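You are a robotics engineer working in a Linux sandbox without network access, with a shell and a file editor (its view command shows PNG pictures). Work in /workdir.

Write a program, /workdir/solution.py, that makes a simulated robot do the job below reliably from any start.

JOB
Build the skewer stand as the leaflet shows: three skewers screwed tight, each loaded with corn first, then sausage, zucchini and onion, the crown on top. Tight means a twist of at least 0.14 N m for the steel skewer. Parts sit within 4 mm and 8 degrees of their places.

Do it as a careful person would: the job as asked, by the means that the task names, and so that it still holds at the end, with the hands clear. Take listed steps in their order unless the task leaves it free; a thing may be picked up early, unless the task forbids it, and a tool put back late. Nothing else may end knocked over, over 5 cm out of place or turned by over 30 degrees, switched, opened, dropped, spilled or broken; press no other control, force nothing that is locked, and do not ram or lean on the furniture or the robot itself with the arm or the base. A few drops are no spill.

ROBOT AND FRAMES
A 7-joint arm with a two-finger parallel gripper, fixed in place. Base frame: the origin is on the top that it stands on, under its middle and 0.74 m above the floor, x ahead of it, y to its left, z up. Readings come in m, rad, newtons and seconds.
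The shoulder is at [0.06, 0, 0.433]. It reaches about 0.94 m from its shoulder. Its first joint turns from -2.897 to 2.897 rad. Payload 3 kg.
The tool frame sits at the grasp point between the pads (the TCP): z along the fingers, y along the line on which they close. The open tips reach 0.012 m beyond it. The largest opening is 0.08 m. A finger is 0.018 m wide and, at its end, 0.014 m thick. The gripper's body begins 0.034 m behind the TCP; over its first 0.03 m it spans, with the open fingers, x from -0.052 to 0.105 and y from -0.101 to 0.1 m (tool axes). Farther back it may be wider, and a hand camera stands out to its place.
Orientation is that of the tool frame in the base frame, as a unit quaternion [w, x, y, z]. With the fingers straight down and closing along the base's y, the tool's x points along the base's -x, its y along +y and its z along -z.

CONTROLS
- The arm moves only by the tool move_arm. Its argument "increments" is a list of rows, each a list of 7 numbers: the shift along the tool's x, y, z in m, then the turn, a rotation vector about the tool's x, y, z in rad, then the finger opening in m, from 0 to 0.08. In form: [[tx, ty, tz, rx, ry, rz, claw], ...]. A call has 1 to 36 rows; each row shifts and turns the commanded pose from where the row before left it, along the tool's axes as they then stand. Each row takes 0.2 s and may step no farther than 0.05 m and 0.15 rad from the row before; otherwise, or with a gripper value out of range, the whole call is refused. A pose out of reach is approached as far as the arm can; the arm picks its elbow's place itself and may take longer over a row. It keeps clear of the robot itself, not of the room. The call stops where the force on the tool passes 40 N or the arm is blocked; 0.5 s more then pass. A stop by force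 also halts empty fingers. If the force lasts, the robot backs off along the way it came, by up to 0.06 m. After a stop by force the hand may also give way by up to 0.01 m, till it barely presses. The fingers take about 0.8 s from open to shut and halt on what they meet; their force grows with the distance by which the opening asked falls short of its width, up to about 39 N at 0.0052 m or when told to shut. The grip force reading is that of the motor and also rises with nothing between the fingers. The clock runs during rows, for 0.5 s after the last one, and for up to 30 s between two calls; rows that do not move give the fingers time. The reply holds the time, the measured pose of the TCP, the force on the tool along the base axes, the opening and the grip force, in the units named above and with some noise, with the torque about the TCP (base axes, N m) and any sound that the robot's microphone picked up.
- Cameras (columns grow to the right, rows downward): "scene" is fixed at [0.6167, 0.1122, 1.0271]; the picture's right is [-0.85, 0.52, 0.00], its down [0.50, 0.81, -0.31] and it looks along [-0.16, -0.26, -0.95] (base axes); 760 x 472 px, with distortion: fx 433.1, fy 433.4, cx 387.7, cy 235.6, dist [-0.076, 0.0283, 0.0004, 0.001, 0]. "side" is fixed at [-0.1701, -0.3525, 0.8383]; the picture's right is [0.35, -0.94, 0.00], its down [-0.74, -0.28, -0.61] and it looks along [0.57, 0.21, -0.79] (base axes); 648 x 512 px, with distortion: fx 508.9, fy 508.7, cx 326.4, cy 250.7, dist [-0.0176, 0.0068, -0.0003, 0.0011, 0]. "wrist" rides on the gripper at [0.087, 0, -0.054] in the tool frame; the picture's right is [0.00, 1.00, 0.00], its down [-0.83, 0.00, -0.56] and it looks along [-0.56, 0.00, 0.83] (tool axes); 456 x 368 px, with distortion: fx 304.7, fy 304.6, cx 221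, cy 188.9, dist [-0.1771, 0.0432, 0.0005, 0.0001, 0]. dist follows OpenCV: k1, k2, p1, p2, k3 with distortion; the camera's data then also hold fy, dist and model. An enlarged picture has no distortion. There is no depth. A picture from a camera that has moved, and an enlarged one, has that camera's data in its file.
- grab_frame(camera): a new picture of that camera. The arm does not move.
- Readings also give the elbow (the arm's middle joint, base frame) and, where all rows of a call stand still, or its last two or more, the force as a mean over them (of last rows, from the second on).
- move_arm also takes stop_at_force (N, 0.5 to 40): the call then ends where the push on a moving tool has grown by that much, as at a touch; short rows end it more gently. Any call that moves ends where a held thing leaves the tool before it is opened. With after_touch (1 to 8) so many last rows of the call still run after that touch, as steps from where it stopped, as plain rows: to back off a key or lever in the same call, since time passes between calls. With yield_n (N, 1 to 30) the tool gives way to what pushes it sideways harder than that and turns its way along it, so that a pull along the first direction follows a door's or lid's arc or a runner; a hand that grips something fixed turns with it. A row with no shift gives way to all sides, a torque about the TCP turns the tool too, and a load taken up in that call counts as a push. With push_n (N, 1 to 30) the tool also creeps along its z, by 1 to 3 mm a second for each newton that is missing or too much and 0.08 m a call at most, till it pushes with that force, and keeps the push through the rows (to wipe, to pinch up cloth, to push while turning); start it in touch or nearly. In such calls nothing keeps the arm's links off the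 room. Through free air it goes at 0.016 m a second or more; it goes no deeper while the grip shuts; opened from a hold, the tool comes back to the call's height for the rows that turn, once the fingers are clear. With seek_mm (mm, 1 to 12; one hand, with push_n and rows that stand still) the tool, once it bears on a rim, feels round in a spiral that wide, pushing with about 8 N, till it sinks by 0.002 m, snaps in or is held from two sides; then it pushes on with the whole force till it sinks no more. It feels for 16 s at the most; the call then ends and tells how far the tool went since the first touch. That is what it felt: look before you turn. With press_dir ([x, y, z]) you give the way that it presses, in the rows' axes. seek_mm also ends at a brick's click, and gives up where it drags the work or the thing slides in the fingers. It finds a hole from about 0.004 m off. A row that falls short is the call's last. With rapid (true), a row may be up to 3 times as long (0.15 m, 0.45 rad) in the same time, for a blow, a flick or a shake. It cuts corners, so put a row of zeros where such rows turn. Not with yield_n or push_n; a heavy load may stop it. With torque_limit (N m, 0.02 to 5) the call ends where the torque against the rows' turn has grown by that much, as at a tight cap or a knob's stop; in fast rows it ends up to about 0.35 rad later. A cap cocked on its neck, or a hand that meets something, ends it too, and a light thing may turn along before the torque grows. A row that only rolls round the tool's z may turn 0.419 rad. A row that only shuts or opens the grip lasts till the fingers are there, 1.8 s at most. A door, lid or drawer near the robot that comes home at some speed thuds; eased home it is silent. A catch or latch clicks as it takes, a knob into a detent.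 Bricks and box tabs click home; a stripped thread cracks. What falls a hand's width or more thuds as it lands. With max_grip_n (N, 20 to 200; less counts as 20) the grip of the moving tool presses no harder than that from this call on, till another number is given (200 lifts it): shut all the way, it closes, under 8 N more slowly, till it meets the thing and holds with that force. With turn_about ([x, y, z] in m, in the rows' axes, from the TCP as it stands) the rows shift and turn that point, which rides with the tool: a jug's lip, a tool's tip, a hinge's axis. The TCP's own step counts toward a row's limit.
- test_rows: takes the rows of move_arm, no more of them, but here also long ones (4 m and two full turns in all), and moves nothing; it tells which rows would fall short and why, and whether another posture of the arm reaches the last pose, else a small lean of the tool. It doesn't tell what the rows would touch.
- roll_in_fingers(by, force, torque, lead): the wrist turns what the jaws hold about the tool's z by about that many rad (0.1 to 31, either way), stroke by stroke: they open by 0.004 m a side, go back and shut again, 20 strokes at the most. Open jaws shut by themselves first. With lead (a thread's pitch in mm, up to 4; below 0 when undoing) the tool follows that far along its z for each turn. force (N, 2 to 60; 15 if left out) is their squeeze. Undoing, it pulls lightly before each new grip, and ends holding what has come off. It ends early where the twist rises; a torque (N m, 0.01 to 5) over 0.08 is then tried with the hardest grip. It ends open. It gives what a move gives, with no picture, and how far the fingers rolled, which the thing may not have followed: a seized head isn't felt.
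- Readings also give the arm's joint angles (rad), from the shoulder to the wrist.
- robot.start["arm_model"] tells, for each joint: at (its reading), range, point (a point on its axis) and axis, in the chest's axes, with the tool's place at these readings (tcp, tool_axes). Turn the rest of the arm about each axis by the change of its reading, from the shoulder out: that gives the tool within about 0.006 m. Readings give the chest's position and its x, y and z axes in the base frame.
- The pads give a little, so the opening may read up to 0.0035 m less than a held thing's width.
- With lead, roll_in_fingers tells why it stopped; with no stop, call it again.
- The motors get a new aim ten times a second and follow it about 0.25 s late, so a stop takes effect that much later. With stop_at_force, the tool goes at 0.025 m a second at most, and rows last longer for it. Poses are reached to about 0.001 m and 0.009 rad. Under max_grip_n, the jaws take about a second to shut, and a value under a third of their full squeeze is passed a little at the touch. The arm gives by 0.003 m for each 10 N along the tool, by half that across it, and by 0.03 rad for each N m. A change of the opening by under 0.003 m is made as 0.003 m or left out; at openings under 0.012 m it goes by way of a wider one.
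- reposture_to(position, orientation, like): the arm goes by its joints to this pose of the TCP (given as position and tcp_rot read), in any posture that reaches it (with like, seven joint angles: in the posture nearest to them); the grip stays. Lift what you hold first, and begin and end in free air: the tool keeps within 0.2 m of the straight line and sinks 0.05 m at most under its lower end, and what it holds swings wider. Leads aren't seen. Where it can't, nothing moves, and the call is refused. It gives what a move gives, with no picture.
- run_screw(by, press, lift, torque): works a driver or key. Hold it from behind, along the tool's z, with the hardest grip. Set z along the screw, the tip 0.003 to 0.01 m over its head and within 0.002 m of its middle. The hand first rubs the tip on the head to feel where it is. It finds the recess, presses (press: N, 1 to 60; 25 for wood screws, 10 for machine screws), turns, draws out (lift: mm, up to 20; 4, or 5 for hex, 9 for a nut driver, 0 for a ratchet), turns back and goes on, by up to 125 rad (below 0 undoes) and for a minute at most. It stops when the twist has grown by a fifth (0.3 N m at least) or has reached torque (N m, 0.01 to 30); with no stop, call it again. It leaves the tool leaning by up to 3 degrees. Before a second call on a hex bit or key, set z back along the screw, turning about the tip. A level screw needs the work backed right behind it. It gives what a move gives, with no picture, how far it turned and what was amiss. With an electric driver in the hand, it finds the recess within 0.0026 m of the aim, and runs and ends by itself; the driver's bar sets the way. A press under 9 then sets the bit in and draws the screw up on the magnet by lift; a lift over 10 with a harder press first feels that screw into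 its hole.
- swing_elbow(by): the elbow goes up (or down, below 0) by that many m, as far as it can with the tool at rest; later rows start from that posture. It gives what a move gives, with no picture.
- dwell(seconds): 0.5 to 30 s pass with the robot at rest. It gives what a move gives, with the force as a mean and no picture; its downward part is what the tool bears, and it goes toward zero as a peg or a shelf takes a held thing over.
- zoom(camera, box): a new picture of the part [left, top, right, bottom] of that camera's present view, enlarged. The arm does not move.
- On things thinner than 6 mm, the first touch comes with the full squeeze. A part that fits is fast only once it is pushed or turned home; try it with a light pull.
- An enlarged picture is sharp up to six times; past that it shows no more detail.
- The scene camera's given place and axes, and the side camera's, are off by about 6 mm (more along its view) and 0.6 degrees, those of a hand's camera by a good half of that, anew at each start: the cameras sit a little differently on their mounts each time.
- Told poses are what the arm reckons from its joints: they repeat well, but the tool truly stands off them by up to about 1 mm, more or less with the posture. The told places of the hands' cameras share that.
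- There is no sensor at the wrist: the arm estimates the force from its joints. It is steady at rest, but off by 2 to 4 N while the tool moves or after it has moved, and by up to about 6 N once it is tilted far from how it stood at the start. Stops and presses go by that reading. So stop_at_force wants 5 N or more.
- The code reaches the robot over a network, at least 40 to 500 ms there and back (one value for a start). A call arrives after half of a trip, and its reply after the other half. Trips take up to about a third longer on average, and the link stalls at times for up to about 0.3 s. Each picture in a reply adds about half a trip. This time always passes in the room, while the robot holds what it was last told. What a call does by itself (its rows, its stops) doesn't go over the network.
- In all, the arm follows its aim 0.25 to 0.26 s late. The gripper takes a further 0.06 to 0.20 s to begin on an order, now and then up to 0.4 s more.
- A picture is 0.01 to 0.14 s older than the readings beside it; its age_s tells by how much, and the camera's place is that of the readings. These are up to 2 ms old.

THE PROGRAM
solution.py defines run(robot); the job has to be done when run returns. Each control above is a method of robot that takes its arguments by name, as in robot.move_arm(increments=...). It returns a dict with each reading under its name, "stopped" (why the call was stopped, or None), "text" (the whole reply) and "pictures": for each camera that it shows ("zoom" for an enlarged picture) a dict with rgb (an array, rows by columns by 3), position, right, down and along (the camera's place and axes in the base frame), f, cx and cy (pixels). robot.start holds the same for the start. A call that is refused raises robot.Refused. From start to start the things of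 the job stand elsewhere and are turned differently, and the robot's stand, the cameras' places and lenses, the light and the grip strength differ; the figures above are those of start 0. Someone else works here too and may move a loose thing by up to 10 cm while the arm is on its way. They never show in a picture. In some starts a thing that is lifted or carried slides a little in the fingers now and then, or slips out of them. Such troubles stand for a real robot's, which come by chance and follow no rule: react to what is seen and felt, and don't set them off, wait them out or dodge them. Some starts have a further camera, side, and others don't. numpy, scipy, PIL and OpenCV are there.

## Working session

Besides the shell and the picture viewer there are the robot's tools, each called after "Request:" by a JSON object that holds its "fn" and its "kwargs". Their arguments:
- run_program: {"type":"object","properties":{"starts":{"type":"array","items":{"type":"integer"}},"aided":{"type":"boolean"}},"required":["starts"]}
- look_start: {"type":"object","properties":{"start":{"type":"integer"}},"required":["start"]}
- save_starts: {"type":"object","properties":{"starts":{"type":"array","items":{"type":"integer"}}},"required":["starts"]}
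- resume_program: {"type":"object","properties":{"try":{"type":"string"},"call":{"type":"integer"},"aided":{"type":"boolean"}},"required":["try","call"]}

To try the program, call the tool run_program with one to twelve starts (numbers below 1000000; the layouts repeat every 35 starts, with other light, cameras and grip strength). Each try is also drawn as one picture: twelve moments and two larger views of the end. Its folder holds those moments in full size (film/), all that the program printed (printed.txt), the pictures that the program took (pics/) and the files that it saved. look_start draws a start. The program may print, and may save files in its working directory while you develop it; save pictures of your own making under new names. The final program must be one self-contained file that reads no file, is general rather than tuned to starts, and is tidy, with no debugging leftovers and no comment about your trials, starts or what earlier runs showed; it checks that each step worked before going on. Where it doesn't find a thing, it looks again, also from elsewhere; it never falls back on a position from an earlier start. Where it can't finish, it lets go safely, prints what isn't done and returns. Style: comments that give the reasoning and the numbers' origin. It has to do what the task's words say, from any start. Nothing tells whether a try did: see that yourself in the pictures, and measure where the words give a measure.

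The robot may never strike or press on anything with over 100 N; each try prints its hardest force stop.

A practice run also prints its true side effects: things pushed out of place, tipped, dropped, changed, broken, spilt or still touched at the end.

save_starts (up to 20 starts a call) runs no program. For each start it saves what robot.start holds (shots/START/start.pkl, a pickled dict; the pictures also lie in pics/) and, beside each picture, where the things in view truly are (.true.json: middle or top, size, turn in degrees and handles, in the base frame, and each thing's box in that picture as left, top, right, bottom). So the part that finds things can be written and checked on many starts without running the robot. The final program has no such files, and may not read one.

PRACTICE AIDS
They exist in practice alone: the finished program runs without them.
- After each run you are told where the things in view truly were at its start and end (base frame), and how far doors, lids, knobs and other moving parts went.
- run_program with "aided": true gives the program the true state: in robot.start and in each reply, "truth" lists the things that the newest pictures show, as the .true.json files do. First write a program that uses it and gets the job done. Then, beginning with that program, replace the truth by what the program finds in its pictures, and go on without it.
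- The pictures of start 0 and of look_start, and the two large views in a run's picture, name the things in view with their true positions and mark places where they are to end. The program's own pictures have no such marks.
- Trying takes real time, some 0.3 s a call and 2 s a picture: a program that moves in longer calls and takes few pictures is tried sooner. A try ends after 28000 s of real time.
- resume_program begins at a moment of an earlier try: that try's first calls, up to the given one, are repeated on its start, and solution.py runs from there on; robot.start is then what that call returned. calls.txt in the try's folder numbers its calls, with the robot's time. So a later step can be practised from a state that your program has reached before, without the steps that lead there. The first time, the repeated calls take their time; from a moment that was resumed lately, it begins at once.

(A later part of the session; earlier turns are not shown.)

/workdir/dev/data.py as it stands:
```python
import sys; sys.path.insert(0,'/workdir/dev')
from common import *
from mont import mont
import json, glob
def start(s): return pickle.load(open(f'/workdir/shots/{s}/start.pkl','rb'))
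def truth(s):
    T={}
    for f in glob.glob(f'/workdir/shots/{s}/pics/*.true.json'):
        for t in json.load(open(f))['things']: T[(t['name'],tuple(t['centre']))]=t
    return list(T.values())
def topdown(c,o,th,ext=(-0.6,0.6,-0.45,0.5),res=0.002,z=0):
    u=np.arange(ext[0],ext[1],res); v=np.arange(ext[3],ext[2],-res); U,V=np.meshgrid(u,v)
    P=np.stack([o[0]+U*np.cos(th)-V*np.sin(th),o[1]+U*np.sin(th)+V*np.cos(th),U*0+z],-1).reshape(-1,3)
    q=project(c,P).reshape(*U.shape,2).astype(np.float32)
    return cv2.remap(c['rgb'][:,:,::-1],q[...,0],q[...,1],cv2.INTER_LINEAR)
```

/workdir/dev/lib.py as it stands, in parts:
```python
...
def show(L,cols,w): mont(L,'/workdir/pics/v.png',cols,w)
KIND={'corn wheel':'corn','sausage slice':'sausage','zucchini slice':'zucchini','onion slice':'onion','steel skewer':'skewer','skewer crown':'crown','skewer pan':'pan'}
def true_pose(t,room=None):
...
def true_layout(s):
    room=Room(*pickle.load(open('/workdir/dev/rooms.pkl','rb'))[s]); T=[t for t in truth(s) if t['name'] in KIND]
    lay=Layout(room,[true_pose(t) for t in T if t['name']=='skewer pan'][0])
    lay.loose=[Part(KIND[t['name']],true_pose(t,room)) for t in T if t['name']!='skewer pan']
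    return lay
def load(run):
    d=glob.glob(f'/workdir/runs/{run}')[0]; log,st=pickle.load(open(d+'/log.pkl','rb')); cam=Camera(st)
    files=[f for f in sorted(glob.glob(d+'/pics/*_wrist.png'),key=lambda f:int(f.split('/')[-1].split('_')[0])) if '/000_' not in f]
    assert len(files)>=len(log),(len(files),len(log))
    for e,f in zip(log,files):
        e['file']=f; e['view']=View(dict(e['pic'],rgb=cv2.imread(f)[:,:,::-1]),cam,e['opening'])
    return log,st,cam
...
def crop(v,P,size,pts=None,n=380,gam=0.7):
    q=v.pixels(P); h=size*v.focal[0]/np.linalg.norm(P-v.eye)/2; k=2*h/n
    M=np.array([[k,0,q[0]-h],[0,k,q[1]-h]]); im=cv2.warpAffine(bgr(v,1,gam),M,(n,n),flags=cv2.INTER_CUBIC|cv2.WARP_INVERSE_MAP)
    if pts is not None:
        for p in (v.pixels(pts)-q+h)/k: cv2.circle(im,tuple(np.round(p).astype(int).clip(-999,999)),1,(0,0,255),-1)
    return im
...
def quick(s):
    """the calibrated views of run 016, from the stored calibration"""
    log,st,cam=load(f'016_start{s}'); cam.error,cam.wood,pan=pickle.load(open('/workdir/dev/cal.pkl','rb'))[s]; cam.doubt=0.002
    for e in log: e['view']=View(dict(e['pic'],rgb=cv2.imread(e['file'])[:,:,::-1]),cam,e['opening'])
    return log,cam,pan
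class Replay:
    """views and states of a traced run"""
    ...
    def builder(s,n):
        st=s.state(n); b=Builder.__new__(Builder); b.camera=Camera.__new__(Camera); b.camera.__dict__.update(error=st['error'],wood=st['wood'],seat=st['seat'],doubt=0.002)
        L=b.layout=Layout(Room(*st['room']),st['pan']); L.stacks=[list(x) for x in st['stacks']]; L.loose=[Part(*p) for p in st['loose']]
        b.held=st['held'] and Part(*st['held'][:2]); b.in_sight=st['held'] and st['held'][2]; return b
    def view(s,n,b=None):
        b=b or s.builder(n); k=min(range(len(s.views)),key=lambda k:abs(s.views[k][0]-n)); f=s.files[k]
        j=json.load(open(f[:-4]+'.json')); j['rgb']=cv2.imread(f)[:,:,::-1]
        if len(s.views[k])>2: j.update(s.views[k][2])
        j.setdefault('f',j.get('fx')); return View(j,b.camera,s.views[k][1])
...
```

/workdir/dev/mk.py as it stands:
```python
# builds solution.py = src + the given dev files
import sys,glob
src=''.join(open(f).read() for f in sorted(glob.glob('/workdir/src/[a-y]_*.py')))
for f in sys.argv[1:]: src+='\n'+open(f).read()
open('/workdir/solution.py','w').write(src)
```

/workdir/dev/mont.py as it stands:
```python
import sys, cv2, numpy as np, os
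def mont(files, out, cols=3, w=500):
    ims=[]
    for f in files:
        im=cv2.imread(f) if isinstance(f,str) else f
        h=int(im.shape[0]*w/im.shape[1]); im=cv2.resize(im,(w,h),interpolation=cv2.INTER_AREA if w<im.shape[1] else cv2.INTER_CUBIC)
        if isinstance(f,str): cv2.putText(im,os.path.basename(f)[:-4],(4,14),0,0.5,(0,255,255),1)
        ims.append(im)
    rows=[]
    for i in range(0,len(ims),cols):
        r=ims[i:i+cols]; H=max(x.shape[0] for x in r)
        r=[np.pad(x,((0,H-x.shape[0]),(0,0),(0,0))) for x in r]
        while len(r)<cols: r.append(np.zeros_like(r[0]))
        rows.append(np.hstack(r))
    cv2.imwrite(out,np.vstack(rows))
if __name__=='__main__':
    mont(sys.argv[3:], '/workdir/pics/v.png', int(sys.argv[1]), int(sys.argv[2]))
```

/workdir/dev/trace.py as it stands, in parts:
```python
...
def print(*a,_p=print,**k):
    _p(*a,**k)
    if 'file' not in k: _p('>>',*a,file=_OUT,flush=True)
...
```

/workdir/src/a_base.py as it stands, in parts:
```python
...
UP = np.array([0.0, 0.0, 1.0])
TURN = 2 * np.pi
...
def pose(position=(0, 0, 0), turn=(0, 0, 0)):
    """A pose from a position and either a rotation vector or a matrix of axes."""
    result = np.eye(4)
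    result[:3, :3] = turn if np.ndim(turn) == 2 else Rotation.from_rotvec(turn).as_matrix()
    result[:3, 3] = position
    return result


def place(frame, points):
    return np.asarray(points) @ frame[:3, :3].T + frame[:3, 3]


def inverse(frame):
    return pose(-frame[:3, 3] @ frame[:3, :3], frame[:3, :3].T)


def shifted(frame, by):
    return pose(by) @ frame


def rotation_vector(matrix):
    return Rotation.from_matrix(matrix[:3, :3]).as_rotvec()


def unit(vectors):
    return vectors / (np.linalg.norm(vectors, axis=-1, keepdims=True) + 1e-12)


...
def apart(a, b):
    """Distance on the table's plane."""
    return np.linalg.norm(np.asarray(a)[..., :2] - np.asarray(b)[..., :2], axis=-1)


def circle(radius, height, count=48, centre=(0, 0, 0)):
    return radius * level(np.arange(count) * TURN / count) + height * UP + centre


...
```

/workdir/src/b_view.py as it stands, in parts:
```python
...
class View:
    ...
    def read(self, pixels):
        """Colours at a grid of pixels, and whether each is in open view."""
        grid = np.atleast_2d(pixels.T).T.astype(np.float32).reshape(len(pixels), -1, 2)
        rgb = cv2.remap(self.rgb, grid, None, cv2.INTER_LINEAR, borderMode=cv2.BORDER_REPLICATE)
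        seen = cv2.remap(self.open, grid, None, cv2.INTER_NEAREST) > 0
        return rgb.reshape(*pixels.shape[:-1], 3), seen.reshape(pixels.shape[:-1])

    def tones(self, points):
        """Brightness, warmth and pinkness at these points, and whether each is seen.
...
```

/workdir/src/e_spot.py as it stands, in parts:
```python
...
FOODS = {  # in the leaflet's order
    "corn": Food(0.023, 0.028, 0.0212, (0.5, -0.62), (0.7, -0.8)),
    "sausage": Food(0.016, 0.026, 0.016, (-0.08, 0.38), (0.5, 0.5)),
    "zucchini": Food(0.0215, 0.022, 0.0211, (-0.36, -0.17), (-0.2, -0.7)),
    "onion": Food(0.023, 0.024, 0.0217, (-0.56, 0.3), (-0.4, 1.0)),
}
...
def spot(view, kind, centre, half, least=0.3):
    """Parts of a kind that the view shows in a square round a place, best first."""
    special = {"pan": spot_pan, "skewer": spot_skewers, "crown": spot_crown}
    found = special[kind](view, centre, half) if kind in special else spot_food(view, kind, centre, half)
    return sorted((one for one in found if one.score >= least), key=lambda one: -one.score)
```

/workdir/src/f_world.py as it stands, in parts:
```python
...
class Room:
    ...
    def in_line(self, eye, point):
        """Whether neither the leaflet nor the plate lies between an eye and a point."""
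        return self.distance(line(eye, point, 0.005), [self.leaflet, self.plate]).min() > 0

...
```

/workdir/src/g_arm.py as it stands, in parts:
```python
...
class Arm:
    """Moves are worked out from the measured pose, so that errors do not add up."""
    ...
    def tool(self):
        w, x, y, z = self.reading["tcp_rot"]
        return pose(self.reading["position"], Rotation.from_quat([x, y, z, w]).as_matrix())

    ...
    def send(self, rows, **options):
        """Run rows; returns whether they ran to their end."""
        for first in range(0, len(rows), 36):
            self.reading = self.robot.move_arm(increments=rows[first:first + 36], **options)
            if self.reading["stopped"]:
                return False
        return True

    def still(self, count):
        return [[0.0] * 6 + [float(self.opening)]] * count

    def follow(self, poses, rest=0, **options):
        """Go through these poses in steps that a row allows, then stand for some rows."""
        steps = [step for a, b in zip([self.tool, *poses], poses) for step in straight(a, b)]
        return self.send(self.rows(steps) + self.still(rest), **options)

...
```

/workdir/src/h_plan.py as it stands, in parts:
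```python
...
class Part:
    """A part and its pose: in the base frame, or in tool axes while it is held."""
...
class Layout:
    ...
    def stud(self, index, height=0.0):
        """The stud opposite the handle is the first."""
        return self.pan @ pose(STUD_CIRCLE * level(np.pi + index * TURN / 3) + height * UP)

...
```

```bash
cd /workdir/dev; cat > t25.py <<'E'
exec(open('lib.py').read())
L=[]
for run,s in (('020_start3',3),('020_start2',2),('020_start0',0)):
    R=Replay(run); lay=true_layout(s); b=R.builder(200)
    for part in lay.loose:
        if part.kind!='corn': continue
        top=place(part.pose,0.028*UP); rows=[]
        for n,_,_ in R.views:
            if n>(340 if s==2 else 235 if s==3 else 90): continue
            v=R.view(n,b)
            if not v.tones(circle(0.028,0,12,top)).seen.all(): continue
            f=[o for o in spot(v,'corn',top,0.04,least=0)]
            sc=max([o.score for o in f if apart(o.pose[:3,3],top)<0.02],default=0)
            t=v.tones(circle(0.017,0,24,top)); c=v.tones(circle(0.0075,0,24,top)); h=v.tones(circle(0.002,0,8,top))
            rows.append((n,round(float(np.linalg.norm(v.eye-top)),2),round(float(sc),2),round(float(np.median(t.warm)),2),round(float(np.median(t.pink)),2),round(float(c.bright.mean()-h.bright.mean()),2),crop(v,top,0.08,n=150)))
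        print(s,top.round(3),[r[:6] for r in rows][:9])
        rows=sorted(rows,key=lambda r:r[1])[:6]
        L+= [r[6] for r in rows]+[np.zeros((150,150,3),np.uint8)]*(6-len(rows))
show(L,6,150)
E
OMP_NUM_THREADS=1 python3 t25.py
```

```text
3 [ 0.591 -0.26   0.037] [(7, 0.65, 0.92, 0.73, -0.8, 0.58), (10, 0.61, 0.89, 0.68, -0.76, 0.59), (13, 0.63, 0.92, 0.69, -0.77, 0.6), (42, 0.29, 0.39, 1.0, -1.04, 1.01), (183, 0.33, 0.48, 0.92, -1.02, 0.78), (201, 0.46, 0.89, 0.68, -0.75, 0.49), (204, 0.24, 0.25, 1.06, -1.09, 1.16), (209, 0.24, 0.38, 0.97, -1.02, 1.23), (211, 0.12, 0.36, 1.02, -1.06, 0.64)]
3 [ 0.286 -0.161  0.028] [(4, 0.59, 0.89, 0.64, -0.72, 0.7), (7, 0.54, 0.89, 0.67, -0.73, 1.04), (10, 0.53, 0.99, 0.52, -0.6, 1.26), (13, 0.56, 0.96, 0.53, -0.61, 0.99), (29, 0.28, 0.62, 0.82, -0.87, 1.05), (33, 0.35, 0.84, 0.68, -0.74, 0.98), (37, 0.34, 0.77, 0.69, -0.75, 1.0), (44, 0.33, 0.78, 0.76, -0.8, 1.41), (53, 0.28, 0.95, 0.5, -0.58, 0.57)]
3 [ 0.368 -0.044  0.028] [(7, 0.59, 0.95, 0.55, -0.66, 0.73), (10, 0.54, 0.9, 0.62, -0.74, 0.97), (13, 0.53, 0.86, 0.65, -0.76, 0.83), (16, 0.56, 0.77, 0.69, -0.8, 0.77), (33, 0.45, 0.77, 0.34, -0.49, 0.58), (44, 0.4, 0.81, 0.68, -0.78, 0.81), (46, 0.4, 0.88, 0.61, -0.71, 1.19), (74, 0.41, 0.8, 0.31, -0.46, 0.56), (115, 0.45, 0.7, 0.28, -0.43, 0.41)]
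2 [0.63  0.393 0.028] [(10, 0.66, 0.81, 0.71, -0.71, 0.34), (29, 0.54, 0.25, 0.41, -0.45, 0.1), (42, 0.31, 0.2, 1.08, -1.05, 1.17), (47, 0.39, 0.27, 0.98, -0.93, 0.8), (57, 0.32, 0.22, 1.09, -1.04, 0.75), (259, 0.32, 0.22, 1.1, -1.06, 1.19), (286, 0.31, 0.18, 1.12, -1.06, 1.18), (301, 0.32, 0.18, 1.12, -1.07, 0.89), (317, 0.31, 0.16, 1.16, -1.09, 1.27)]
2 [0.607 0.064 0.037] [(10, 0.6, 0.88, 0.7, -0.72, 0.49), (13, 0.58, 0.83, 0.74, -0.73, 0.4), (16, 0.63, 0.88, 0.71, -0.71, 0.43), (25, 0.32, 0.35, 1.1, -1.06, 0.72), (29, 0.34, 0.35, 1.04, -0.99, 0.66), (40, 0.3, 0.91, 0.55, -0.55, 1.4), (55, 0.25, 0.57, 1.04, -1.0, 1.62), (59, 0.39, 0.47, 0.96, -0.94, 0.47), (215, 0.25, 0.87, 0.76, -0.73, 1.59)]
2 [0.286 0.005 0.028] [(10, 0.54, 0.93, 0.46, -0.56, 1.02), (13, 0.53, 0.61, 0.22, -0.39, 0.88), (16, 0.55, 0.99, 0.55, -0.66, 0.74), (33, 0.3, 0.81, 0.66, -0.77, 1.15), (37, 0.32, 0.87, 0.65, -0.76, 1.13), (51, 0.38, 0.97, 0.44, -0.58, 1.01), (53, 0.35, 0.37, 0.96, -0.98, 0.91), (68, 0.32, 0.66, 0.81, -0.84, 1.06), (83, 0.26, 0.69, 0.69, -0.77, 0.85)]
0 [ 0.707 -0.281  0.028] [(16, 0.68, 0.91, 0.64, -0.67, 0.4), (19, 0.74, 0.91, 0.64, -0.66, 0.31), (29, 0.55, 0.64, 0.44, -0.5, 0.25), (40, 0.35, 0.22, 1.11, -1.07, 1.09), (42, 0.34, 0.18, 1.04, -1.01, 0.6), (55, 0.36, 0.21, 1.05, -1.02, 0.62), (57, 0.3, 0.16, 1.15, -1.12, 1.18)]
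0 [0.524 0.043 0.028] [(7, 0.65, 0.81, 0.71, -0.71, 0.38), (10, 0.58, 0.83, 0.73, -0.74, 0.35), (13, 0.56, 0.87, 0.71, -0.74, 0.62), (16, 0.61, 0.83, 0.68, -0.72, 0.58), (47, 0.32, 0.51, 1.02, -1.01, 1.35), (51, 0.36, 0.27, 1.01, -0.99, 0.86), (61, 0.35, 0.78, 0.36, -0.48, 1.27), (90, 0.67, 0.0, 0.29, -0.39, 0.1)]
0 [ 0.481 -0.198  0.037] [(13, 0.58, 0.9, 0.65, -0.71, 0.49), (16, 0.56, 0.91, 0.64, -0.68, 0.63), (19, 0.6, 0.91, 0.64, -0.68, 0.53), (29, 0.35, 0.62, 0.83, -0.83, 0.6), (33, 0.31, 0.42, 0.92, -0.91, 0.6), (44, 0.35, 0.54, 0.94, -0.94, 0.72), (57, 0.35, 0.95, 0.7, -0.71, 1.28)]
```

View /workdir/pics/v.png

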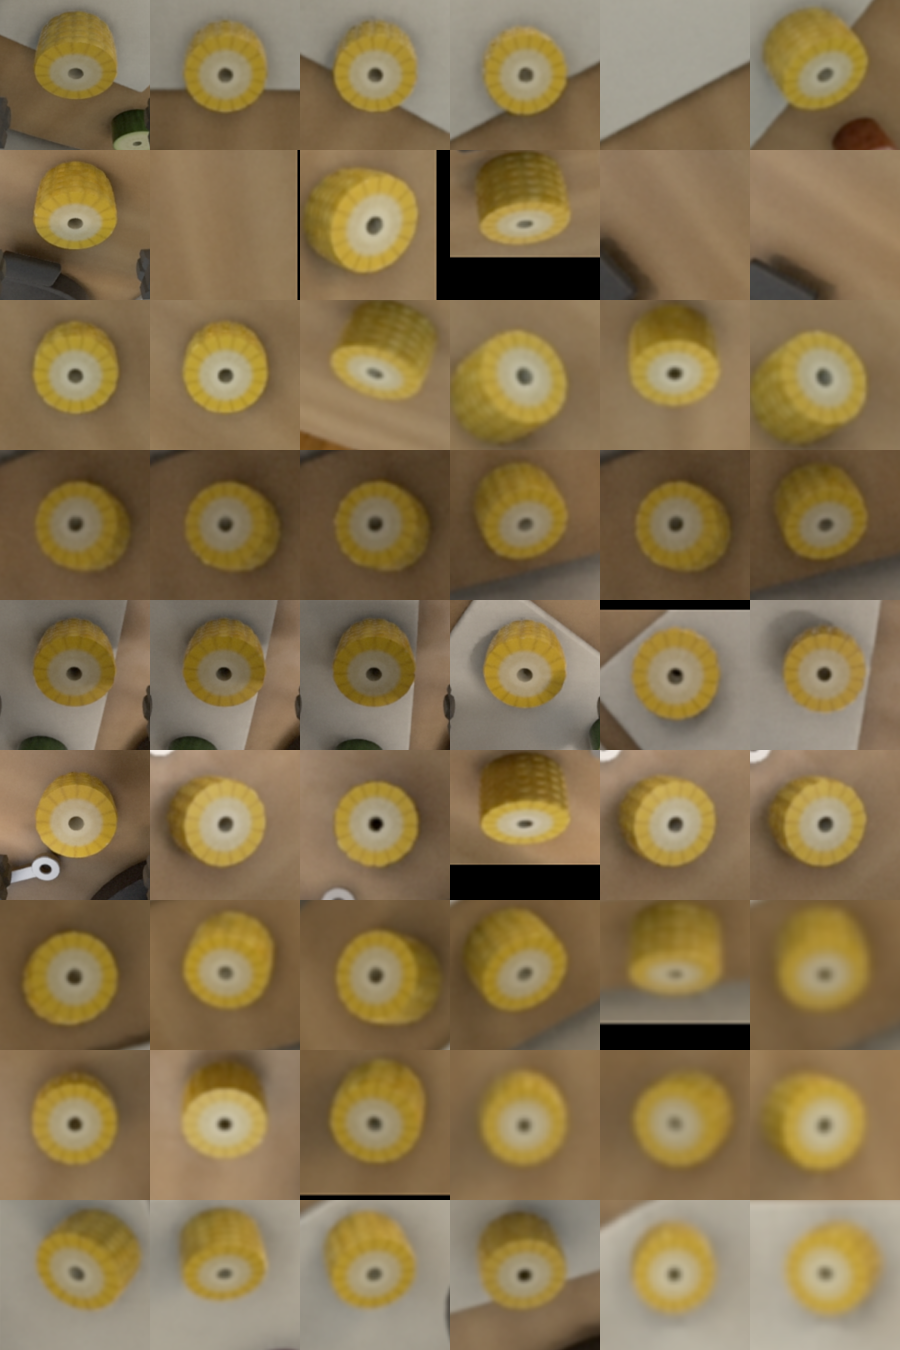

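```bash
cd /workdir/dev; cat >> lib.py <<'E'
def true_at(R,n,room):
    """true parts at call n of an aided run (the newest truth that lists them)"""
    T=next((c[10] for c in R.calls if c[0]>=n and c[10]),None)
    return [Part(KIND[t['name']],true_pose(t,room)) for t in T or [] if t['name'] in KIND and t['name']!='skewer pan']
E
cat > t26.py <<'E'
exec(open('lib.py').read())
rows=[]
def add(v,parts,lay,s):
    for part in parts:
        if part.kind not in FOODS or part.spot[2]>0.02: continue
        f=FOODS[part.kind]; top=place(part.pose,f.height*UP)
        if not v.tones(circle(0.028,0,12,top)).seen.all() or unit(v.eye-top)[2]<0.6 or not lay.room.in_line(v.eye,top): continue
        c=[o for o in spot(v,part.kind,top,0.03,least=0) if apart(o.pose[:3,3],top)<0.012]
        inner=0.014 if part.kind=='corn' else 0.006
        p=top if not c else place(c[0].pose,(f.height+0.0045)*UP)
        t=v.tones(circle((inner+f.radius-0.004)/2,0,24,p))
        rows.append((part.kind,s,np.linalg.norm(v.eye-top),np.median(t.warm),np.median(t.pink),c[0].score if c else 0))
for run,s in (('020_start3',3),('020_start2',2),('020_start0',0),('020_start5',5)):
    R=Replay(run); lay=true_layout(s); b=R.builder(200)
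    for n,_,_ in R.views[:70]: add(R.view(n,b),true_at(R,n,lay.room),lay,s)
for s in (1,5,19,24,26):
    log,cam,pan=quick(s); lay=true_layout(s)
    for e in log: add(e['view'],lay.loose,lay,s)
for k in FOODS:
    for lo,hi in ((0,0.2),(0.2,0.36),(0.36,0.5),(0.5,1)):
        a=np.array([r[2:] for r in rows if r[0]==k and lo<r[2]<=hi])
        if len(a): print(k,lo,len(a),'warm',np.percentile(a[:,1],[2,10,50,90,98]).round(2),'pink',np.percentile(a[:,2],[2,10,50,90,98]).round(2),'score',np.percentile(a[:,3],[2,10,50]).round(2))
E
OMP_NUM_THREADS=1 python3 t26.py; sed -n 60,140p ../runs/020_start5/trace.txt | cut -c1-170 | grep -v "held o\|touch z" | head -50
```

```text
corn 0 17 warm [0.9  0.92 1.09 1.15 1.2 ] pink [-1.16 -1.15 -1.04 -0.89 -0.88] score [0.1  0.13 0.23]
corn 0.2 81 warm [0.45 0.65 0.89 1.04 1.1 ] pink [-1.08 -1.04 -0.91 -0.67 -0.5 ] score [0.17 0.25 0.46]
corn 0.36 17 warm [0.47 0.59 0.69 0.99 1.01] pink [-0.97 -0.97 -0.78 -0.68 -0.6 ] score [0.28 0.3  0.82]
corn 0.5 78 warm [0.45 0.49 0.59 0.71 0.76] pink [-0.83 -0.77 -0.66 -0.57 -0.53] score [0.61 0.7  0.9 ]
sausage 0 3 warm [-0.03 -0.03 -0.01  0.03  0.04] pink [0.33 0.34 0.35 0.38 0.38] score [0.83 0.83 0.84]
sausage 0.2 106 warm [-0.1  -0.07 -0.03  0.03  0.13] pink [0.31 0.32 0.35 0.38 0.39] score [0.54 0.76 0.92]
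sausage 0.36 16 warm [-0.08 -0.08 -0.03  0.06  0.13] pink [0.32 0.33 0.36 0.38 0.38] score [0.6  0.76 0.92]
sausage 0.5 73 warm [-0.09 -0.07 -0.05 -0.    0.07] pink [0.3  0.32 0.35 0.37 0.38] score [0.53 0.81 0.96]
zucchini 0 4 warm [-0.39 -0.37 -0.29 -0.26 -0.26] pink [-0.14 -0.14 -0.13 -0.12 -0.12] score [0.88 0.88 0.91]
zucchini 0.2 109 warm [-0.38 -0.36 -0.31 -0.27 -0.26] pink [-0.17 -0.16 -0.14 -0.12 -0.09] score [0.83 0.89 0.94]
zucchini 0.36 20 warm [-0.37 -0.33 -0.29 -0.26 -0.24] pink [-0.17 -0.17 -0.14 -0.13 -0.1 ] score [0.32 0.87 0.93]
zucchini 0.5 79 warm [-0.37 -0.35 -0.3  -0.26 -0.21] pink [-0.19 -0.18 -0.15 -0.12 -0.1 ] score [0.7  0.89 0.95]
onion 0 4 warm [-0.57 -0.56 -0.51 -0.46 -0.45] pink [0.24 0.25 0.27 0.29 0.29] score [0.81 0.84 0.91]
onion 0.2 109 warm [-0.6  -0.55 -0.51 -0.46 -0.44] pink [0.22 0.23 0.25 0.26 0.26] score [0.82 0.86 0.89]
onion 0.36 14 warm [-0.58 -0.52 -0.48 -0.45 -0.45] pink [0.18 0.24 0.25 0.26 0.27] score [0.29 0.84 0.89]
onion 0.5 70 warm [-0.54 -0.53 -0.5  -0.47 -0.44] pink [0.22 0.23 0.25 0.26 0.27] score [0.71 0.8  0.9 ]
229/519   sink off [-0.6 -0.6] -> [-0.8 -0.4] z 0.0248
235/525   ! stopped in row 8: the force on the tool passed its limit at 40 N (the readings are from after the stop) z 0.1518 F [-2.2, -1.1, -4.4]
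235/525   sink off [-0.1 -0.1] -> [-0.9 -2. ] z 0.0164
242/575   skewer [([0.348, 0.148, 0.092], 15.0, 0)]
242/575 TIGHTEN 1
256/603   skewer [([0.348, 0.148, 0.092], 5.0, 0)]
256/603   twist -0.01 [ 0.88  0.12 -0.39  2.57  0.01  1.03 -0.29]
256/603 LOAD corn 2
261/611   locate 2 corn True [0.387 0.481 0.   ] tilt 0 true-est [ 1.6  0.  -0.3] tilt 0
261/611   plan gap 30 lean 0.30 r 0.58 twist -41 q3 -0.19
>> Trying again: the pan is not where it was
269/623 SET_DOWN
275/633 LOAD corn 2
280/639   locate 2 corn True [0.331 0.27  0.   ] tilt 0 true-est [ 1.2 -0.2 -0.3] tilt 0
280/639   plan gap 30 lean 0.30 r 0.38 twist -15 q3 -0.19
>> Trying again: the pan is not where it was
288/650 SET_DOWN
294/660 LOAD corn 2
299/666   locate 2 corn True [0.331 0.27  0.   ] tilt 0 true-est [ 1.4  0.  -0.2] tilt 0
299/666   plan gap 30 lean 0.30 r 0.38 twist -15 q3 -0.23
>> Trying again: the pan is not where it was
307/677 SET_DOWN
313/686 LOAD corn 2
318/692   locate 2 corn True [0.33 0.27 0.  ] tilt 0 true-est [ 1.6  0.6 -0.1] tilt 0
318/692   plan gap 30 lean 0.30 r 0.38 twist -15 q3 -0.26
>> Trying again: the pan is not where it was
326/703 SET_DOWN
332/712 LOAD corn 2
337/719   locate 2 corn True [0.331 0.27  0.   ] tilt 0 true-est [ 1.1  0.6 -0.3] tilt 0
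337/719   plan gap 30 lean 0.30 r 0.38 twist -15 q3 -0.28
>> Trying again: the pan is not where it was
345/730 SET_DOWN
351/739 LOAD corn 2
356/746   locate 2 corn True [0.331 0.27  0.   ] tilt 0 true-est [ 1.5 -0.1 -0.1] tilt 0
356/746   plan gap 30 lean 0.30 r 0.38 twist -15 q3 -0.32
>> Trying again: the pan is not where it was
364/757 SET_DOWN
370/766 LOAD corn 2
375/772   locate 2 corn True [ 0.33   0.269 -0.   ] tilt 0 true-est [1.3 0.6 0.1] tilt 0
375/772   plan gap 30 lean 0.30 r 0.38 twist -15 q3 -0.34
>> Trying again: the pan is not where it was
383/783 SET_DOWN
389/792 LOAD corn 2
394/799   locate 2 corn True [0.33 0.27 0.  ] tilt 0 true-est [ 1.1  0.1 -0.2] tilt 0
394/799   plan gap 30 lean 0.30 r 0.38 twist -15 q3 -0.38
>> Trying again: the pan is not where it was
>> Stopped: the pan is not where it was
401/809 END real 634 cpu 34
```

```bash
cd /workdir/dev; cat > t27.py <<'E'
exec(open('lib.py').read())
for run in sys.argv[1:]:
    R=Replay(run); last=None; print(run)
    for c in R.calls:
        T=[t for t in (c[10] or []) if t['name']=='skewer pan']
        if T:
            now=(*T[0]['centre'][:2],T[0]['yaw'])
            if now!=last: print('  ',c[0],'%.0f'%c[1],c[2],now)
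            last=now
R=Replay('020_start0')
for c in R.calls:
    if 104<=c[0]<=120: print(c[0],'%.1f'%c[1],c[2],c[3],np.round(c[5],2),c[6],c[8],bool(c[10]))
E
OMP_NUM_THREADS=1 python3 t27.py 020_start0 020_start5 020_start2 020_start3; sed -n 104,122p ../runs/020_start0/calls.txt | cut -c1-200
```

```text
020_start0
   1 1 move_arm (0.311, -0.214, -178.0)
   106 202 move_arm (0.311, -0.213, -179.0)
   111 237 move_arm (0.311, -0.212, -179.0)
   113 251 move_arm (0.311, -0.211, -179.0)
   114 258 move_arm (0.311, -0.21, -180.0)
   115 265 move_arm (0.311, -0.209, -180.0)
   116 272 move_arm (0.314, -0.209, 180.0)
   117 279 move_arm (0.311, -0.209, -178.0)
   118 286 move_arm (0.311, -0.207, -179.0)
   119 289 move_arm (0.307, -0.206, -178.0)
020_start5
   1 2 move_arm (0.322, 0.11, -141.0)
   101 187 move_arm (0.321, 0.11, -142.0)
   105 221 move_arm (0.32, 0.111, -143.0)
   106 229 move_arm (0.319, 0.111, -143.0)
   107 237 move_arm (0.32, 0.111, -143.0)
   108 246 move_arm (0.319, 0.112, -144.0)
   109 255 move_arm (0.32, 0.112, -144.0)
   110 263 move_arm (0.321, 0.113, -144.0)
   111 271 move_arm (0.321, 0.114, -145.0)
   112 280 move_arm (0.323, 0.113, -145.0)
   117 294 move_arm (0.323, 0.112, -144.0)
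   118 295 move_arm (0.323, 0.111, -144.0)
   175 365 move_arm (0.323, 0.111, -143.0)
   176 373 move_arm (0.325, 0.112, -142.0)
   181 415 move_arm (0.324, 0.112, -142.0)
   184 441 move_arm (0.324, 0.112, -143.0)
   186 458 move_arm (0.323, 0.111, -143.0)
   235 525 move_arm (0.324, 0.112, -144.0)
   236 533 move_arm (0.324, 0.117, -143.0)
   238 550 move_arm (0.325, 0.118, -144.0)
   239 557 move_arm (0.324, 0.119, -143.0)
   241 574 move_arm (0.325, 0.119, -144.0)
020_start2
   1 1 move_arm (0.42, 0.047, -135.0)
   103 194 move_arm (0.419, 0.047, -135.0)
   149 341 move_arm (0.419, 0.046, -135.0)
   150 349 move_arm (0.42, 0.046, -134.0)
   152 365 move_arm (0.42, 0.046, -135.0)
   192 477 move_arm (0.419, 0.046, -134.0)
020_start3
   1 2 move_arm (0.28, -0.313, 180.0)
   79 135 move_arm (0.28, -0.313, -180.0)
   80 143 move_arm (0.28, -0.313, 180.0)
   84 176 move_arm (0.28, -0.312, 179.0)
   85 184 move_arm (0.279, -0.314, -179.0)
   95 206 dwell (0.279, -0.314, -180.0)
   119 250 move_arm (0.278, -0.314, 180.0)
   121 267 move_arm (0.279, -0.314, -180.0)
   122 275 move_arm (0.279, -0.314, -179.0)
   123 283 move_arm (0.279, -0.315, -179.0)
   159 377 move_arm (0.28, -0.315, -179.0)
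104 198.4 move_arm [0.2761, -0.2043, 0.1673] [ 0.98 -0.12 -1.85  2.91 -0.49  0.38 -3.03] [-1.1, -0.2, -0.4] 0.0055 True
105 199.1 move_arm [0.2764, -0.2047, 0.1664] [ 1.01 -0.13 -1.88  2.91 -0.51  0.38 -3.02] [-1.0, -0.2, -0.6] 0.0055 True
106 201.7 move_arm [0.2761, -0.2048, 0.1525] [ 1.2  -0.22 -2.14  2.88 -0.73  0.38 -2.86] [-1.3, 0.0, -4.1] 0.0055 True
107 208.5 move_arm [0.2772, -0.2056, 0.1526] [ 1.21 -0.22 -2.14  2.88 -0.74  0.38 -2.85] [-0.6, -0.5, 0.8] 0.0197 True
108 215.5 move_arm [0.2776, -0.206, 0.1531] [ 1.2  -0.22 -2.13  2.88 -0.73  0.38 -2.86] [-0.5, -0.2, 0.4] 0.0197 True
109 222.5 move_arm [0.2777, -0.2061, 0.1525] [ 1.19 -0.23 -2.13  2.87 -0.75  0.39 -2.85] [0.7, 0.6, -0.4] 0.0197 True
110 229.6 move_arm [0.2779, -0.2064, 0.1523] [ 1.19 -0.23 -2.13  2.87 -0.75  0.39 -2.85] [1.2, -0.2, 0.7] 0.0197 True
111 236.6 move_arm [0.2773, -0.2064, 0.1529] [ 1.17 -0.23 -2.12  2.87 -0.76  0.39 -2.85] [0.6, 0.0, 0.2] 0.0197 True
112 243.8 move_arm [0.2781, -0.2068, 0.153] [ 1.2  -0.22 -2.14  2.87 -0.74  0.39 -2.85] [0.7, 0.5, 0.6] 0.0197 True
113 251.2 move_arm [0.2784, -0.2072, 0.1525] [ 1.18 -0.24 -2.12  2.87 -0.76  0.39 -2.84] [-0.1, 0.2, 0.9] 0.0197 True
114 258.1 move_arm [0.2785, -0.2071, 0.1528] [ 1.18 -0.24 -2.12  2.87 -0.77  0.4  -2.83] [-0.8, -0.1, 0.8] 0.0197 True
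115 265.1 move_arm [0.2787, -0.2077, 0.1523] [ 1.2  -0.23 -2.13  2.87 -0.76  0.39 -2.84] [0.2, -0.8, 1.6] 0.0203 True
116 272.3 move_arm [0.2791, -0.2076, 0.153] [ 1.18 -0.24 -2.12  2.86 -0.75  0.4  -2.84] [-0.1, -0.6, -0.7] 0.0206 True
117 279.2 move_arm [0.2791, -0.2077, 0.1525] [ 1.2  -0.23 -2.13  2.86 -0.75  0.39 -2.85] [-1.1, -0.6, 0.8] 0.0206 True
118 286.4 move_arm [0.2794, -0.2078, 0.1526] [ 1.18 -0.24 -2.13  2.86 -0.76  0.39 -2.84] [0.0, 1.6, 0.7] 0.0203 True
119 288.9 move_arm [0.2789, -0.21, 0.1529] [ 1.17 -0.22 -2.14  2.91 -0.44  0.28 -2.23] [-1.6, -0.4, 2.4] 0.0 True
120 291.2 move_arm [0.2754, -0.2053, 0.2106] [ 0.34 -0.41 -1.28  2.9  -0.78  0.68 -2.84] [-0.8, 0.5, 0.5] 0.02 True
104 198.4 s move_arm
105 199.1 s move_arm
106 201.7 s move_arm
107 208.5 s move_arm
108 215.5 s move_arm
109 222.5 s move_arm
110 229.6 s move_arm
111 236.6 s move_arm
112 243.8 s move_arm
113 251.2 s move_arm
114 258.1 s move_arm
115 265.1 s move_arm
116 272.3 s move_arm
117 279.2 s move_arm
118 286.4 s move_arm
119 288.9 s move_arm
120 291.2 s move_arm
```

```bash
cd /workdir/dev; cat > t28.py <<'E'
exec(open('lib.py').read())
for run,rngs in (('020_start5',((101,112),(175,187),(235,242))),('020_start2',((103,119),(149,155))),('020_start3',((79,85),(118,124)))):
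    R=Replay(run)
    for a,b in rngs:
        print(run,a)
        cs=[c for c in R.calls if a<=c[0]<=b]
        print('  ',[tuple(((np.array(c[3])-cs[0][3])*1e3).round(1).tolist()) for c in cs],np.round(cs[1][5],2))
E
OMP_NUM_THREADS=1 python3 t28.py; grep -l roll_in_fingers *.py; grep -h -B3 -A3 roll_in_fingers e*.py | head -70; ls ../runs/020_start0 ../runs/020_start0/pics | head -30
```

```text
020_start5 101
   [(0.0, 0.0, 0.0), (1.0, 1.9, -0.5), (1.9, 2.1, -1.6), (2.4, 2.2, -2.8), (3.4, 3.2, -3.4), (4.1, 2.9, -4.1), (5.1, 3.6, -4.6), (4.9, 4.1, -5.7), (6.0, 4.8, -6.6), (6.6, 4.9, -7.7), (6.2, 5.6, -8.2), (8.1, 6.0, -9.2)] [ 0.72  0.11 -0.13  2.88 -0.71  0.7  -0.21]
020_start5 175
   [(0.0, 0.0, 0.0), (1.3, 1.3, 0.2), (1.2, 1.6, 0.3), (0.4, 1.8, 0.1), (0.5, 1.6, 0.3), (-0.4, 1.7, 0.1), (0.0, 1.5, 0.0), (-0.7, 1.4, 0.4), (-1.1, 1.5, 0.2), (-1.2, 1.3, 0.0), (-1.8, 0.9, 0.0), (-1.8, 1.2, 0.2), (-0.5, -0.1, 57.9)] [ 0.52  0.16 -0.2   2.76 -0.47  0.61 -0.31]
020_start5 235
   [(0.0, 0.0, 0.0), (1.3, 0.8, 0.5), (1.2, 1.3, 0.3), (1.4, 1.3, 0.4), (1.7, 1.2, 0.3), (2.3, 1.3, 0.6), (2.5, 1.3, 0.9), (0.2, -0.5, 58.2)] [ 1.1   0.16 -0.48  2.9   0.61  0.14 -3.28]
020_start2 103
   [(0.0, 0.0, 0.0), (-0.9, 0.1, 0.0), (-0.8, -0.1, 0.1), (-0.6, -0.2, -0.1), (-1.5, -0.1, -0.2), (-0.7, -0.2, -0.2), (-0.9, -0.2, -0.2), (-0.3, 0.1, 0.1), (-0.7, -0.1, 0.1), (-0.3, 0.0, 0.0), (-0.9, 0.3, 0.0), (-0.6, -0.4, 0.0), (-0.8, 0.2, -0.1), (-0.4, -0.4, -0.3), (-0.9, 0.0, 0.2), (-0.7, 0.1, -0.2), (-1.1, 0.2, 0.0)] [ 0.35  0.23 -0.28  2.63  0.27  0.75  0.03]
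020_start2 149
   [(0.0, 0.0, 0.0), (0.5, 0.3, 0.2), (0.8, 0.2, 0.3), (0.7, 0.0, 0.2), (0.6, 0.3, 0.5), (0.1, 0.0, 0.4), (0.5, -0.4, 0.0)] [ 1.8  -0.71 -2.01  2.59 -1.3   0.65 -2.11]
020_start3 79
   [(0.0, 0.0, 0.0), (0.1, -0.5, 0.1), (0.3, -0.5, 0.2), (0.7, -0.8, -0.1), (0.6, -0.7, -0.4), (0.2, -1.4, 0.0), (-0.1, -1.7, 0.0)] [ 0.7  -0.56 -2.02  2.71 -1.29  0.53 -1.97]
020_start3 118
   [(0.0, 0.0, 0.0), (0.2, 0.6, 0.1), (0.8, 0.1, 0.0), (0.8, 0.2, -0.1), (1.8, -0.4, -0.1), (1.8, -0.7, 0.0), (2.2, -0.9, -0.2)] [-0.3   0.37 -0.6   2.57  0.67  0.33 -3.48]
e3.py
e6.py
    a.go([*st, 0.14], Q, step=0.004, stop_at_force=6); a.show('touch'); print(a.last['text'])
    zoom_at(a, [*st, 0.03], 0.06)
    for i in range(6):
        a.last = robot.roll_in_fingers(by=6.0, force=15, torque=0.17, lead=1.0); a.show('roll'); print(a.last['text'])
        zoom_at(a, [*st, 0.03], 0.06)
--
            a.go([*st, 0.149], down(np.radians(30)))
            mv([[0,0,0,0,0,0.05,claw]]*2)
    for tq in (0.10, 0.14, 0.2):
        a.last = robot.roll_in_fingers(by=2.0, force=60, torque=tq, lead=1.0)
        print(tq, a.last['stopped'], a.last['text'].split('\n')[12:], tr(a, 'steel skewer', st))
../runs/020_start0:
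calls.txt
film
film.png
pics
printed.txt
solution.py
states.pkl
trace.txt

../runs/020_start0/pics:
000_scene.json
000_scene.png
000_side.json
000_side.png
000_wrist.json
000_wrist.png
004_wrist.json
004_wrist.png
008_wrist.json
008_wrist.png
011_wrist.json
011_wrist.png
015_wrist.json
015_wrist.png
018_wrist.json
018_wrist.png
022_wrist.json
022_wrist.png
025_wrist.json
```

```bash
cd /workdir/dev; cat > t29.py <<'E'
exec(open('lib.py').read())
R=Replay('020_start5'); b=R.builder(100); print(b.layout.stud(2)[:3,3].tolist(), b.held.pose.round(5).tolist())
import pickle
st=pickle.load(open('/workdir/shots/5/start.pkl','rb'))
for j in st['arm_model']['joints'] if 'joints' in st['arm_model'] else [st['arm_model']]: print(j)
E
OMP_NUM_THREADS=1 python3 t29.py
```

```text
[0.28713785068608033, 0.09476095386150551, 0.0] [[-0.21212, 0.79778, 0.5644, -0.07623], [0.96642, 0.25696, -0.0, -0.0], [-0.14503, 0.54545, -0.8255, 0.11263], [0.0, 0.0, 0.0, 1.0]]
{'at': [0.77405, 0.17052, 0.04154, 2.34153, -0.01257, 0.62971, 0.82467], 'range': [[-2.86234, 2.86234], [-1.72788, 1.72788], [-2.86234, 2.86234], [0.10472, 3.03687], [-2.86234, 2.86234], [-0.57596, 3.12414], [-3.64774, 2.07694]], 'point': [[0.06, 0.0, 0.0], [0.06, 0.0, 0.0], [0.0983, 0.0375, 0.3115], [0.154, 0.0967, 0.2975], [0.3535, 0.3111, 0.0357], [0.3535, 0.3111, 0.0357], [0.4133, 0.3757, -0.0713]], 'axis': [[0.0, 0.0, 1.0], [-0.6991, 0.715, 0.0], [0.1213, 0.1186, 0.9855], [-0.7277, 0.6859, 0.007], [0.3998, 0.4324, -0.8082], [-0.7346, 0.6785, -0.0003], [0.0002, -0.0002, -1.0]], 'slides': [False, False, False, False, False, False, False], 'tcp': [0.4133, 0.3757, -0.1713], 'tool_axes': [[-1.0, -0.0003, -0.0002], [-0.0003, 1.0, -0.0002], [0.0002, -0.0002, -1.0]]}
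```

```bash
cd /workdir; cat > dev/e16.py <<'E'
def run(robot):
    a=Arm(robot); a.opening=0.02; a.send(a.still(3)); a.follow([shifted(a.tool,0.06*UP)],rest=2)
    stud=pose((0.28714,0.09476,0))
    def turning(start,angle,step,lead=0.001):
        return [stud @ pose(-lead * part / TURN * UP, -part * UP) @ inverse(stud) @ start for part in np.linspace(0, angle, 2 + int(abs(angle) / step))[1:]]
    home=a.tool
    def err(T): d=a.tool@inverse(T); return ((a.tool-T)[:3,3]*1e3).round(1),(rotation_vector(d)*1e3).round(0),np.round(a.reading['joint angles'],2)
    for name,opt,grip in (('rapid',dict(rapid=True),False),('plain',{},False),('rapid+grip',dict(rapid=True),True)):
        a.follow([home],rest=2); start=a.tool; poses=turning(start,2.09,0.14)
        for k in range(3):
            a.opening=0.014 if grip else 0.02
            rows=a.still(1)+a.rows(poses,start)+a.still(2); a.opening=0.02
            a.send(rows+a.still(1)+a.rows([*poses[-2::-1],start],poses[-1])+a.still(2),**opt); print(name,*err(start))
        print([l for l in a.reading['text'].split('\n') if ':' not in l[:22]][:4])
    print(a.reading['text'])
    a.follow([home],rest=2); start=a.tool; poses=turning(start,2.09,0.14); prev=start
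    for k in range(2,len(poses)+1,3):
        a.send(a.rows(poses[k-2:k+1],prev)+a.still(2)); prev=poses[min(k,len(poses)-1)]; print('part',k,*err(prev))
    a.follow([home],rest=2); start=a.tool
    for k in range(2):
        a.send([[0.00004,0,0,0,0,0,0.02]]*36); print('round',(inverse(start)@a.tool)[:3,3]*1e3)
E
python3 dev/mk.py dev/aid.py dev/e16.py
```

```text
(no output)
```

Request:
{"fn": "resume_program", "kwargs": {"try": "020_start5", "call": 101}}

```text
start 5: the program ran to its end; ended at 295 s after 23 calls; force stops 0; side effects: none; picture: runs/021_start5/film.png
truly, at the start (base frame, m): skewer pan middle [0.322, 0.11, 0.013], turned -141.0 degrees; corn wheel middle [0.694, 0.416, 0.014], turned 125.0 degrees; sausage slice middle [0.779, 0.318, 0.013], turned -66.0 degrees; zucchini slice middle [0.506, 0.055, 0.011], turned 131.0 degrees; onion slice middle [0.663, 0.339, 0.021], turned 91.0 degrees; corn wheel middle [0.389, 0.481, 0.014], turned 3.0 degrees; sausage slice middle [0.452, 0.285, 0.022], turned -24.0 degrees; zucchini slice middle [0.787, 0.159, 0.011], turned 64.0 degrees; onion slice middle [0.666, 0.19, 0.021], turned -131.0 degrees; corn wheel middle [0.485, 0.436, 0.014], turned 30.0 degrees; sausage slice middle [0.496, 0.232, 0.022], turned 128.0 degrees; zucchini slice middle [0.528, 0.322, 0.02], turned -168.0 degrees; onion slice middle [0.597, 0.107, 0.021], turned -155.0 degrees; skewer crown middle [0.37, -0.281, 0.017], turned -174.0 degrees; steel skewer middle [0.406, -0.018, 0.078], turned -127.0 degrees; steel skewer middle [0.283, -0.043, 0.078], turned -118.0 degrees
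truly, at the end (base frame, m): skewer pan middle [0.321, 0.11, 0.013], turned -142.0 degrees; corn wheel middle [0.694, 0.416, 0.014], turned 125.0 degrees; sausage slice middle [0.779, 0.318, 0.013], turned -66.0 degrees; zucchini slice middle [0.506, 0.055, 0.011], turned 131.0 degrees; onion slice middle [0.663, 0.339, 0.021], turned 91.0 degrees; corn wheel middle [0.389, 0.481, 0.014], turned 3.0 degrees; sausage slice middle [0.452, 0.285, 0.022], turned -24.0 degrees; zucchini slice middle [0.787, 0.159, 0.011], turned 64.0 degrees; onion slice middle [0.666, 0.19, 0.021], turned -131.0 degrees; corn wheel middle [0.485, 0.436, 0.014], turned 30.0 degrees; sausage slice middle [0.496, 0.232, 0.022], turned 128.0 degrees; zucchini slice middle [0.528, 0.322, 0.02], turned -168.0 degrees; onion slice middle [0.597, 0.107, 0.021], turned -155.0 degrees; skewer crown middle [0.37, -0.281, 0.017], turned -174.0 degrees; steel skewer middle [0.406, -0.018, 0.078], turned -127.0 degrees; steel skewer middle [0.283, -0.043, 0.078], turned -118.0 degrees
rapid [0.5 0.5 0. ] [-3.  1.  1.] [ 0.8  -0.16 -0.18  2.92 -0.6   0.9  -0.33]
rapid [0.4 0.4 0. ] [-1.  3.  5.] [ 0.8  -0.16 -0.18  2.92 -0.6   0.9  -0.34]
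rapid [-0.3  0.5  0.1] [2. 3. 6.] [ 0.8  -0.16 -0.18  2.92 -0.6   0.9  -0.34]
["joints allow a turn about the tool's z of: [2.443, -3.316]"]
plain [ 0.2  0.1 -0.1] [ 4.  1. -0.] [ 0.8  -0.16 -0.18  2.92 -0.61  0.9  -0.33]
plain [0.  0.  0.1] [ 5. -1. -3.] [ 0.81 -0.16 -0.19  2.92 -0.61  0.9  -0.33]
plain [-0.3  0.   0.1] [ 1.  1. -0.] [ 0.81 -0.16 -0.19  2.92 -0.6   0.91 -0.33]
["joints allow a turn about the tool's z of: [2.443, -3.316]"]
rapid+grip [-0.4 -0.1 -0.1] [ 4. -0.  4.] [ 0.81 -0.16 -0.2   2.92 -0.61  0.9  -0.32]
rapid+grip [-0.3  0.4  0. ] [3. 2. 7.] [ 0.81 -0.16 -0.19  2.92 -0.61  0.9  -0.32]
rapid+grip [-0.3  0.5 -0.2] [5. 3. 5.] [ 0.82 -0.16 -0.2   2.92 -0.61  0.9  -0.32]
["joints allow a turn about the tool's z of: [2.443, -3.316]"]
time: 265.8
position: [0.2871, 0.0949, 0.2128]
tcp_rot: [-0.218, -0.639, 0.711, -0.199]
wrist_force: [-0.8, -0.5, -1.0]
mean force: [-0.92, -0.37, -0.97]
wrist_torque: [-0.15, 0.09, 0.08]
opening: 0.0196
grip_force: 0.0
joint angles: [0.817, -0.159, -0.197, 2.922, -0.611, 0.902, -0.325]
elbow: [0.0922, 0.0108, 0.758]
joints allow a turn about the tool's z of: [2.443, -3.316]
chest position: [0.0001, 0.0002, 0.4331]
chest axes: [[1.0, 0.0, 0.0], [0.0, 1.0, 0.0], [0.0, 0.0, 1.0]]
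part 2 [0.1 0.6 0.6] [-1. -4.  2.] [ 0.78 -0.1  -0.23  2.85 -0.37  0.97 -0.19]
part 5 [0.4 0.7 0.7] [ 2. -1.  3.] [ 0.73 -0.07 -0.28  2.8  -0.14  1.   -0.06]
part 8 [0.2 0.3 0.5] [-3. -2.  1.] [ 0.67 -0.07 -0.32  2.8   0.06  1.    0.09]
part 11 [0.2 0.3 0.3] [3. 1. 4.] [ 0.61 -0.1  -0.37  2.84  0.26  0.96  0.24]
part 14 [ 0.7 -0.   0.3] [-0.  1.  2.] [ 0.55 -0.16 -0.4   2.92  0.46  0.87  0.4 ]
round [ 0.0821 -0.0101  0.0562]
round [ 0.0821 -0.0101  0.0562]
```

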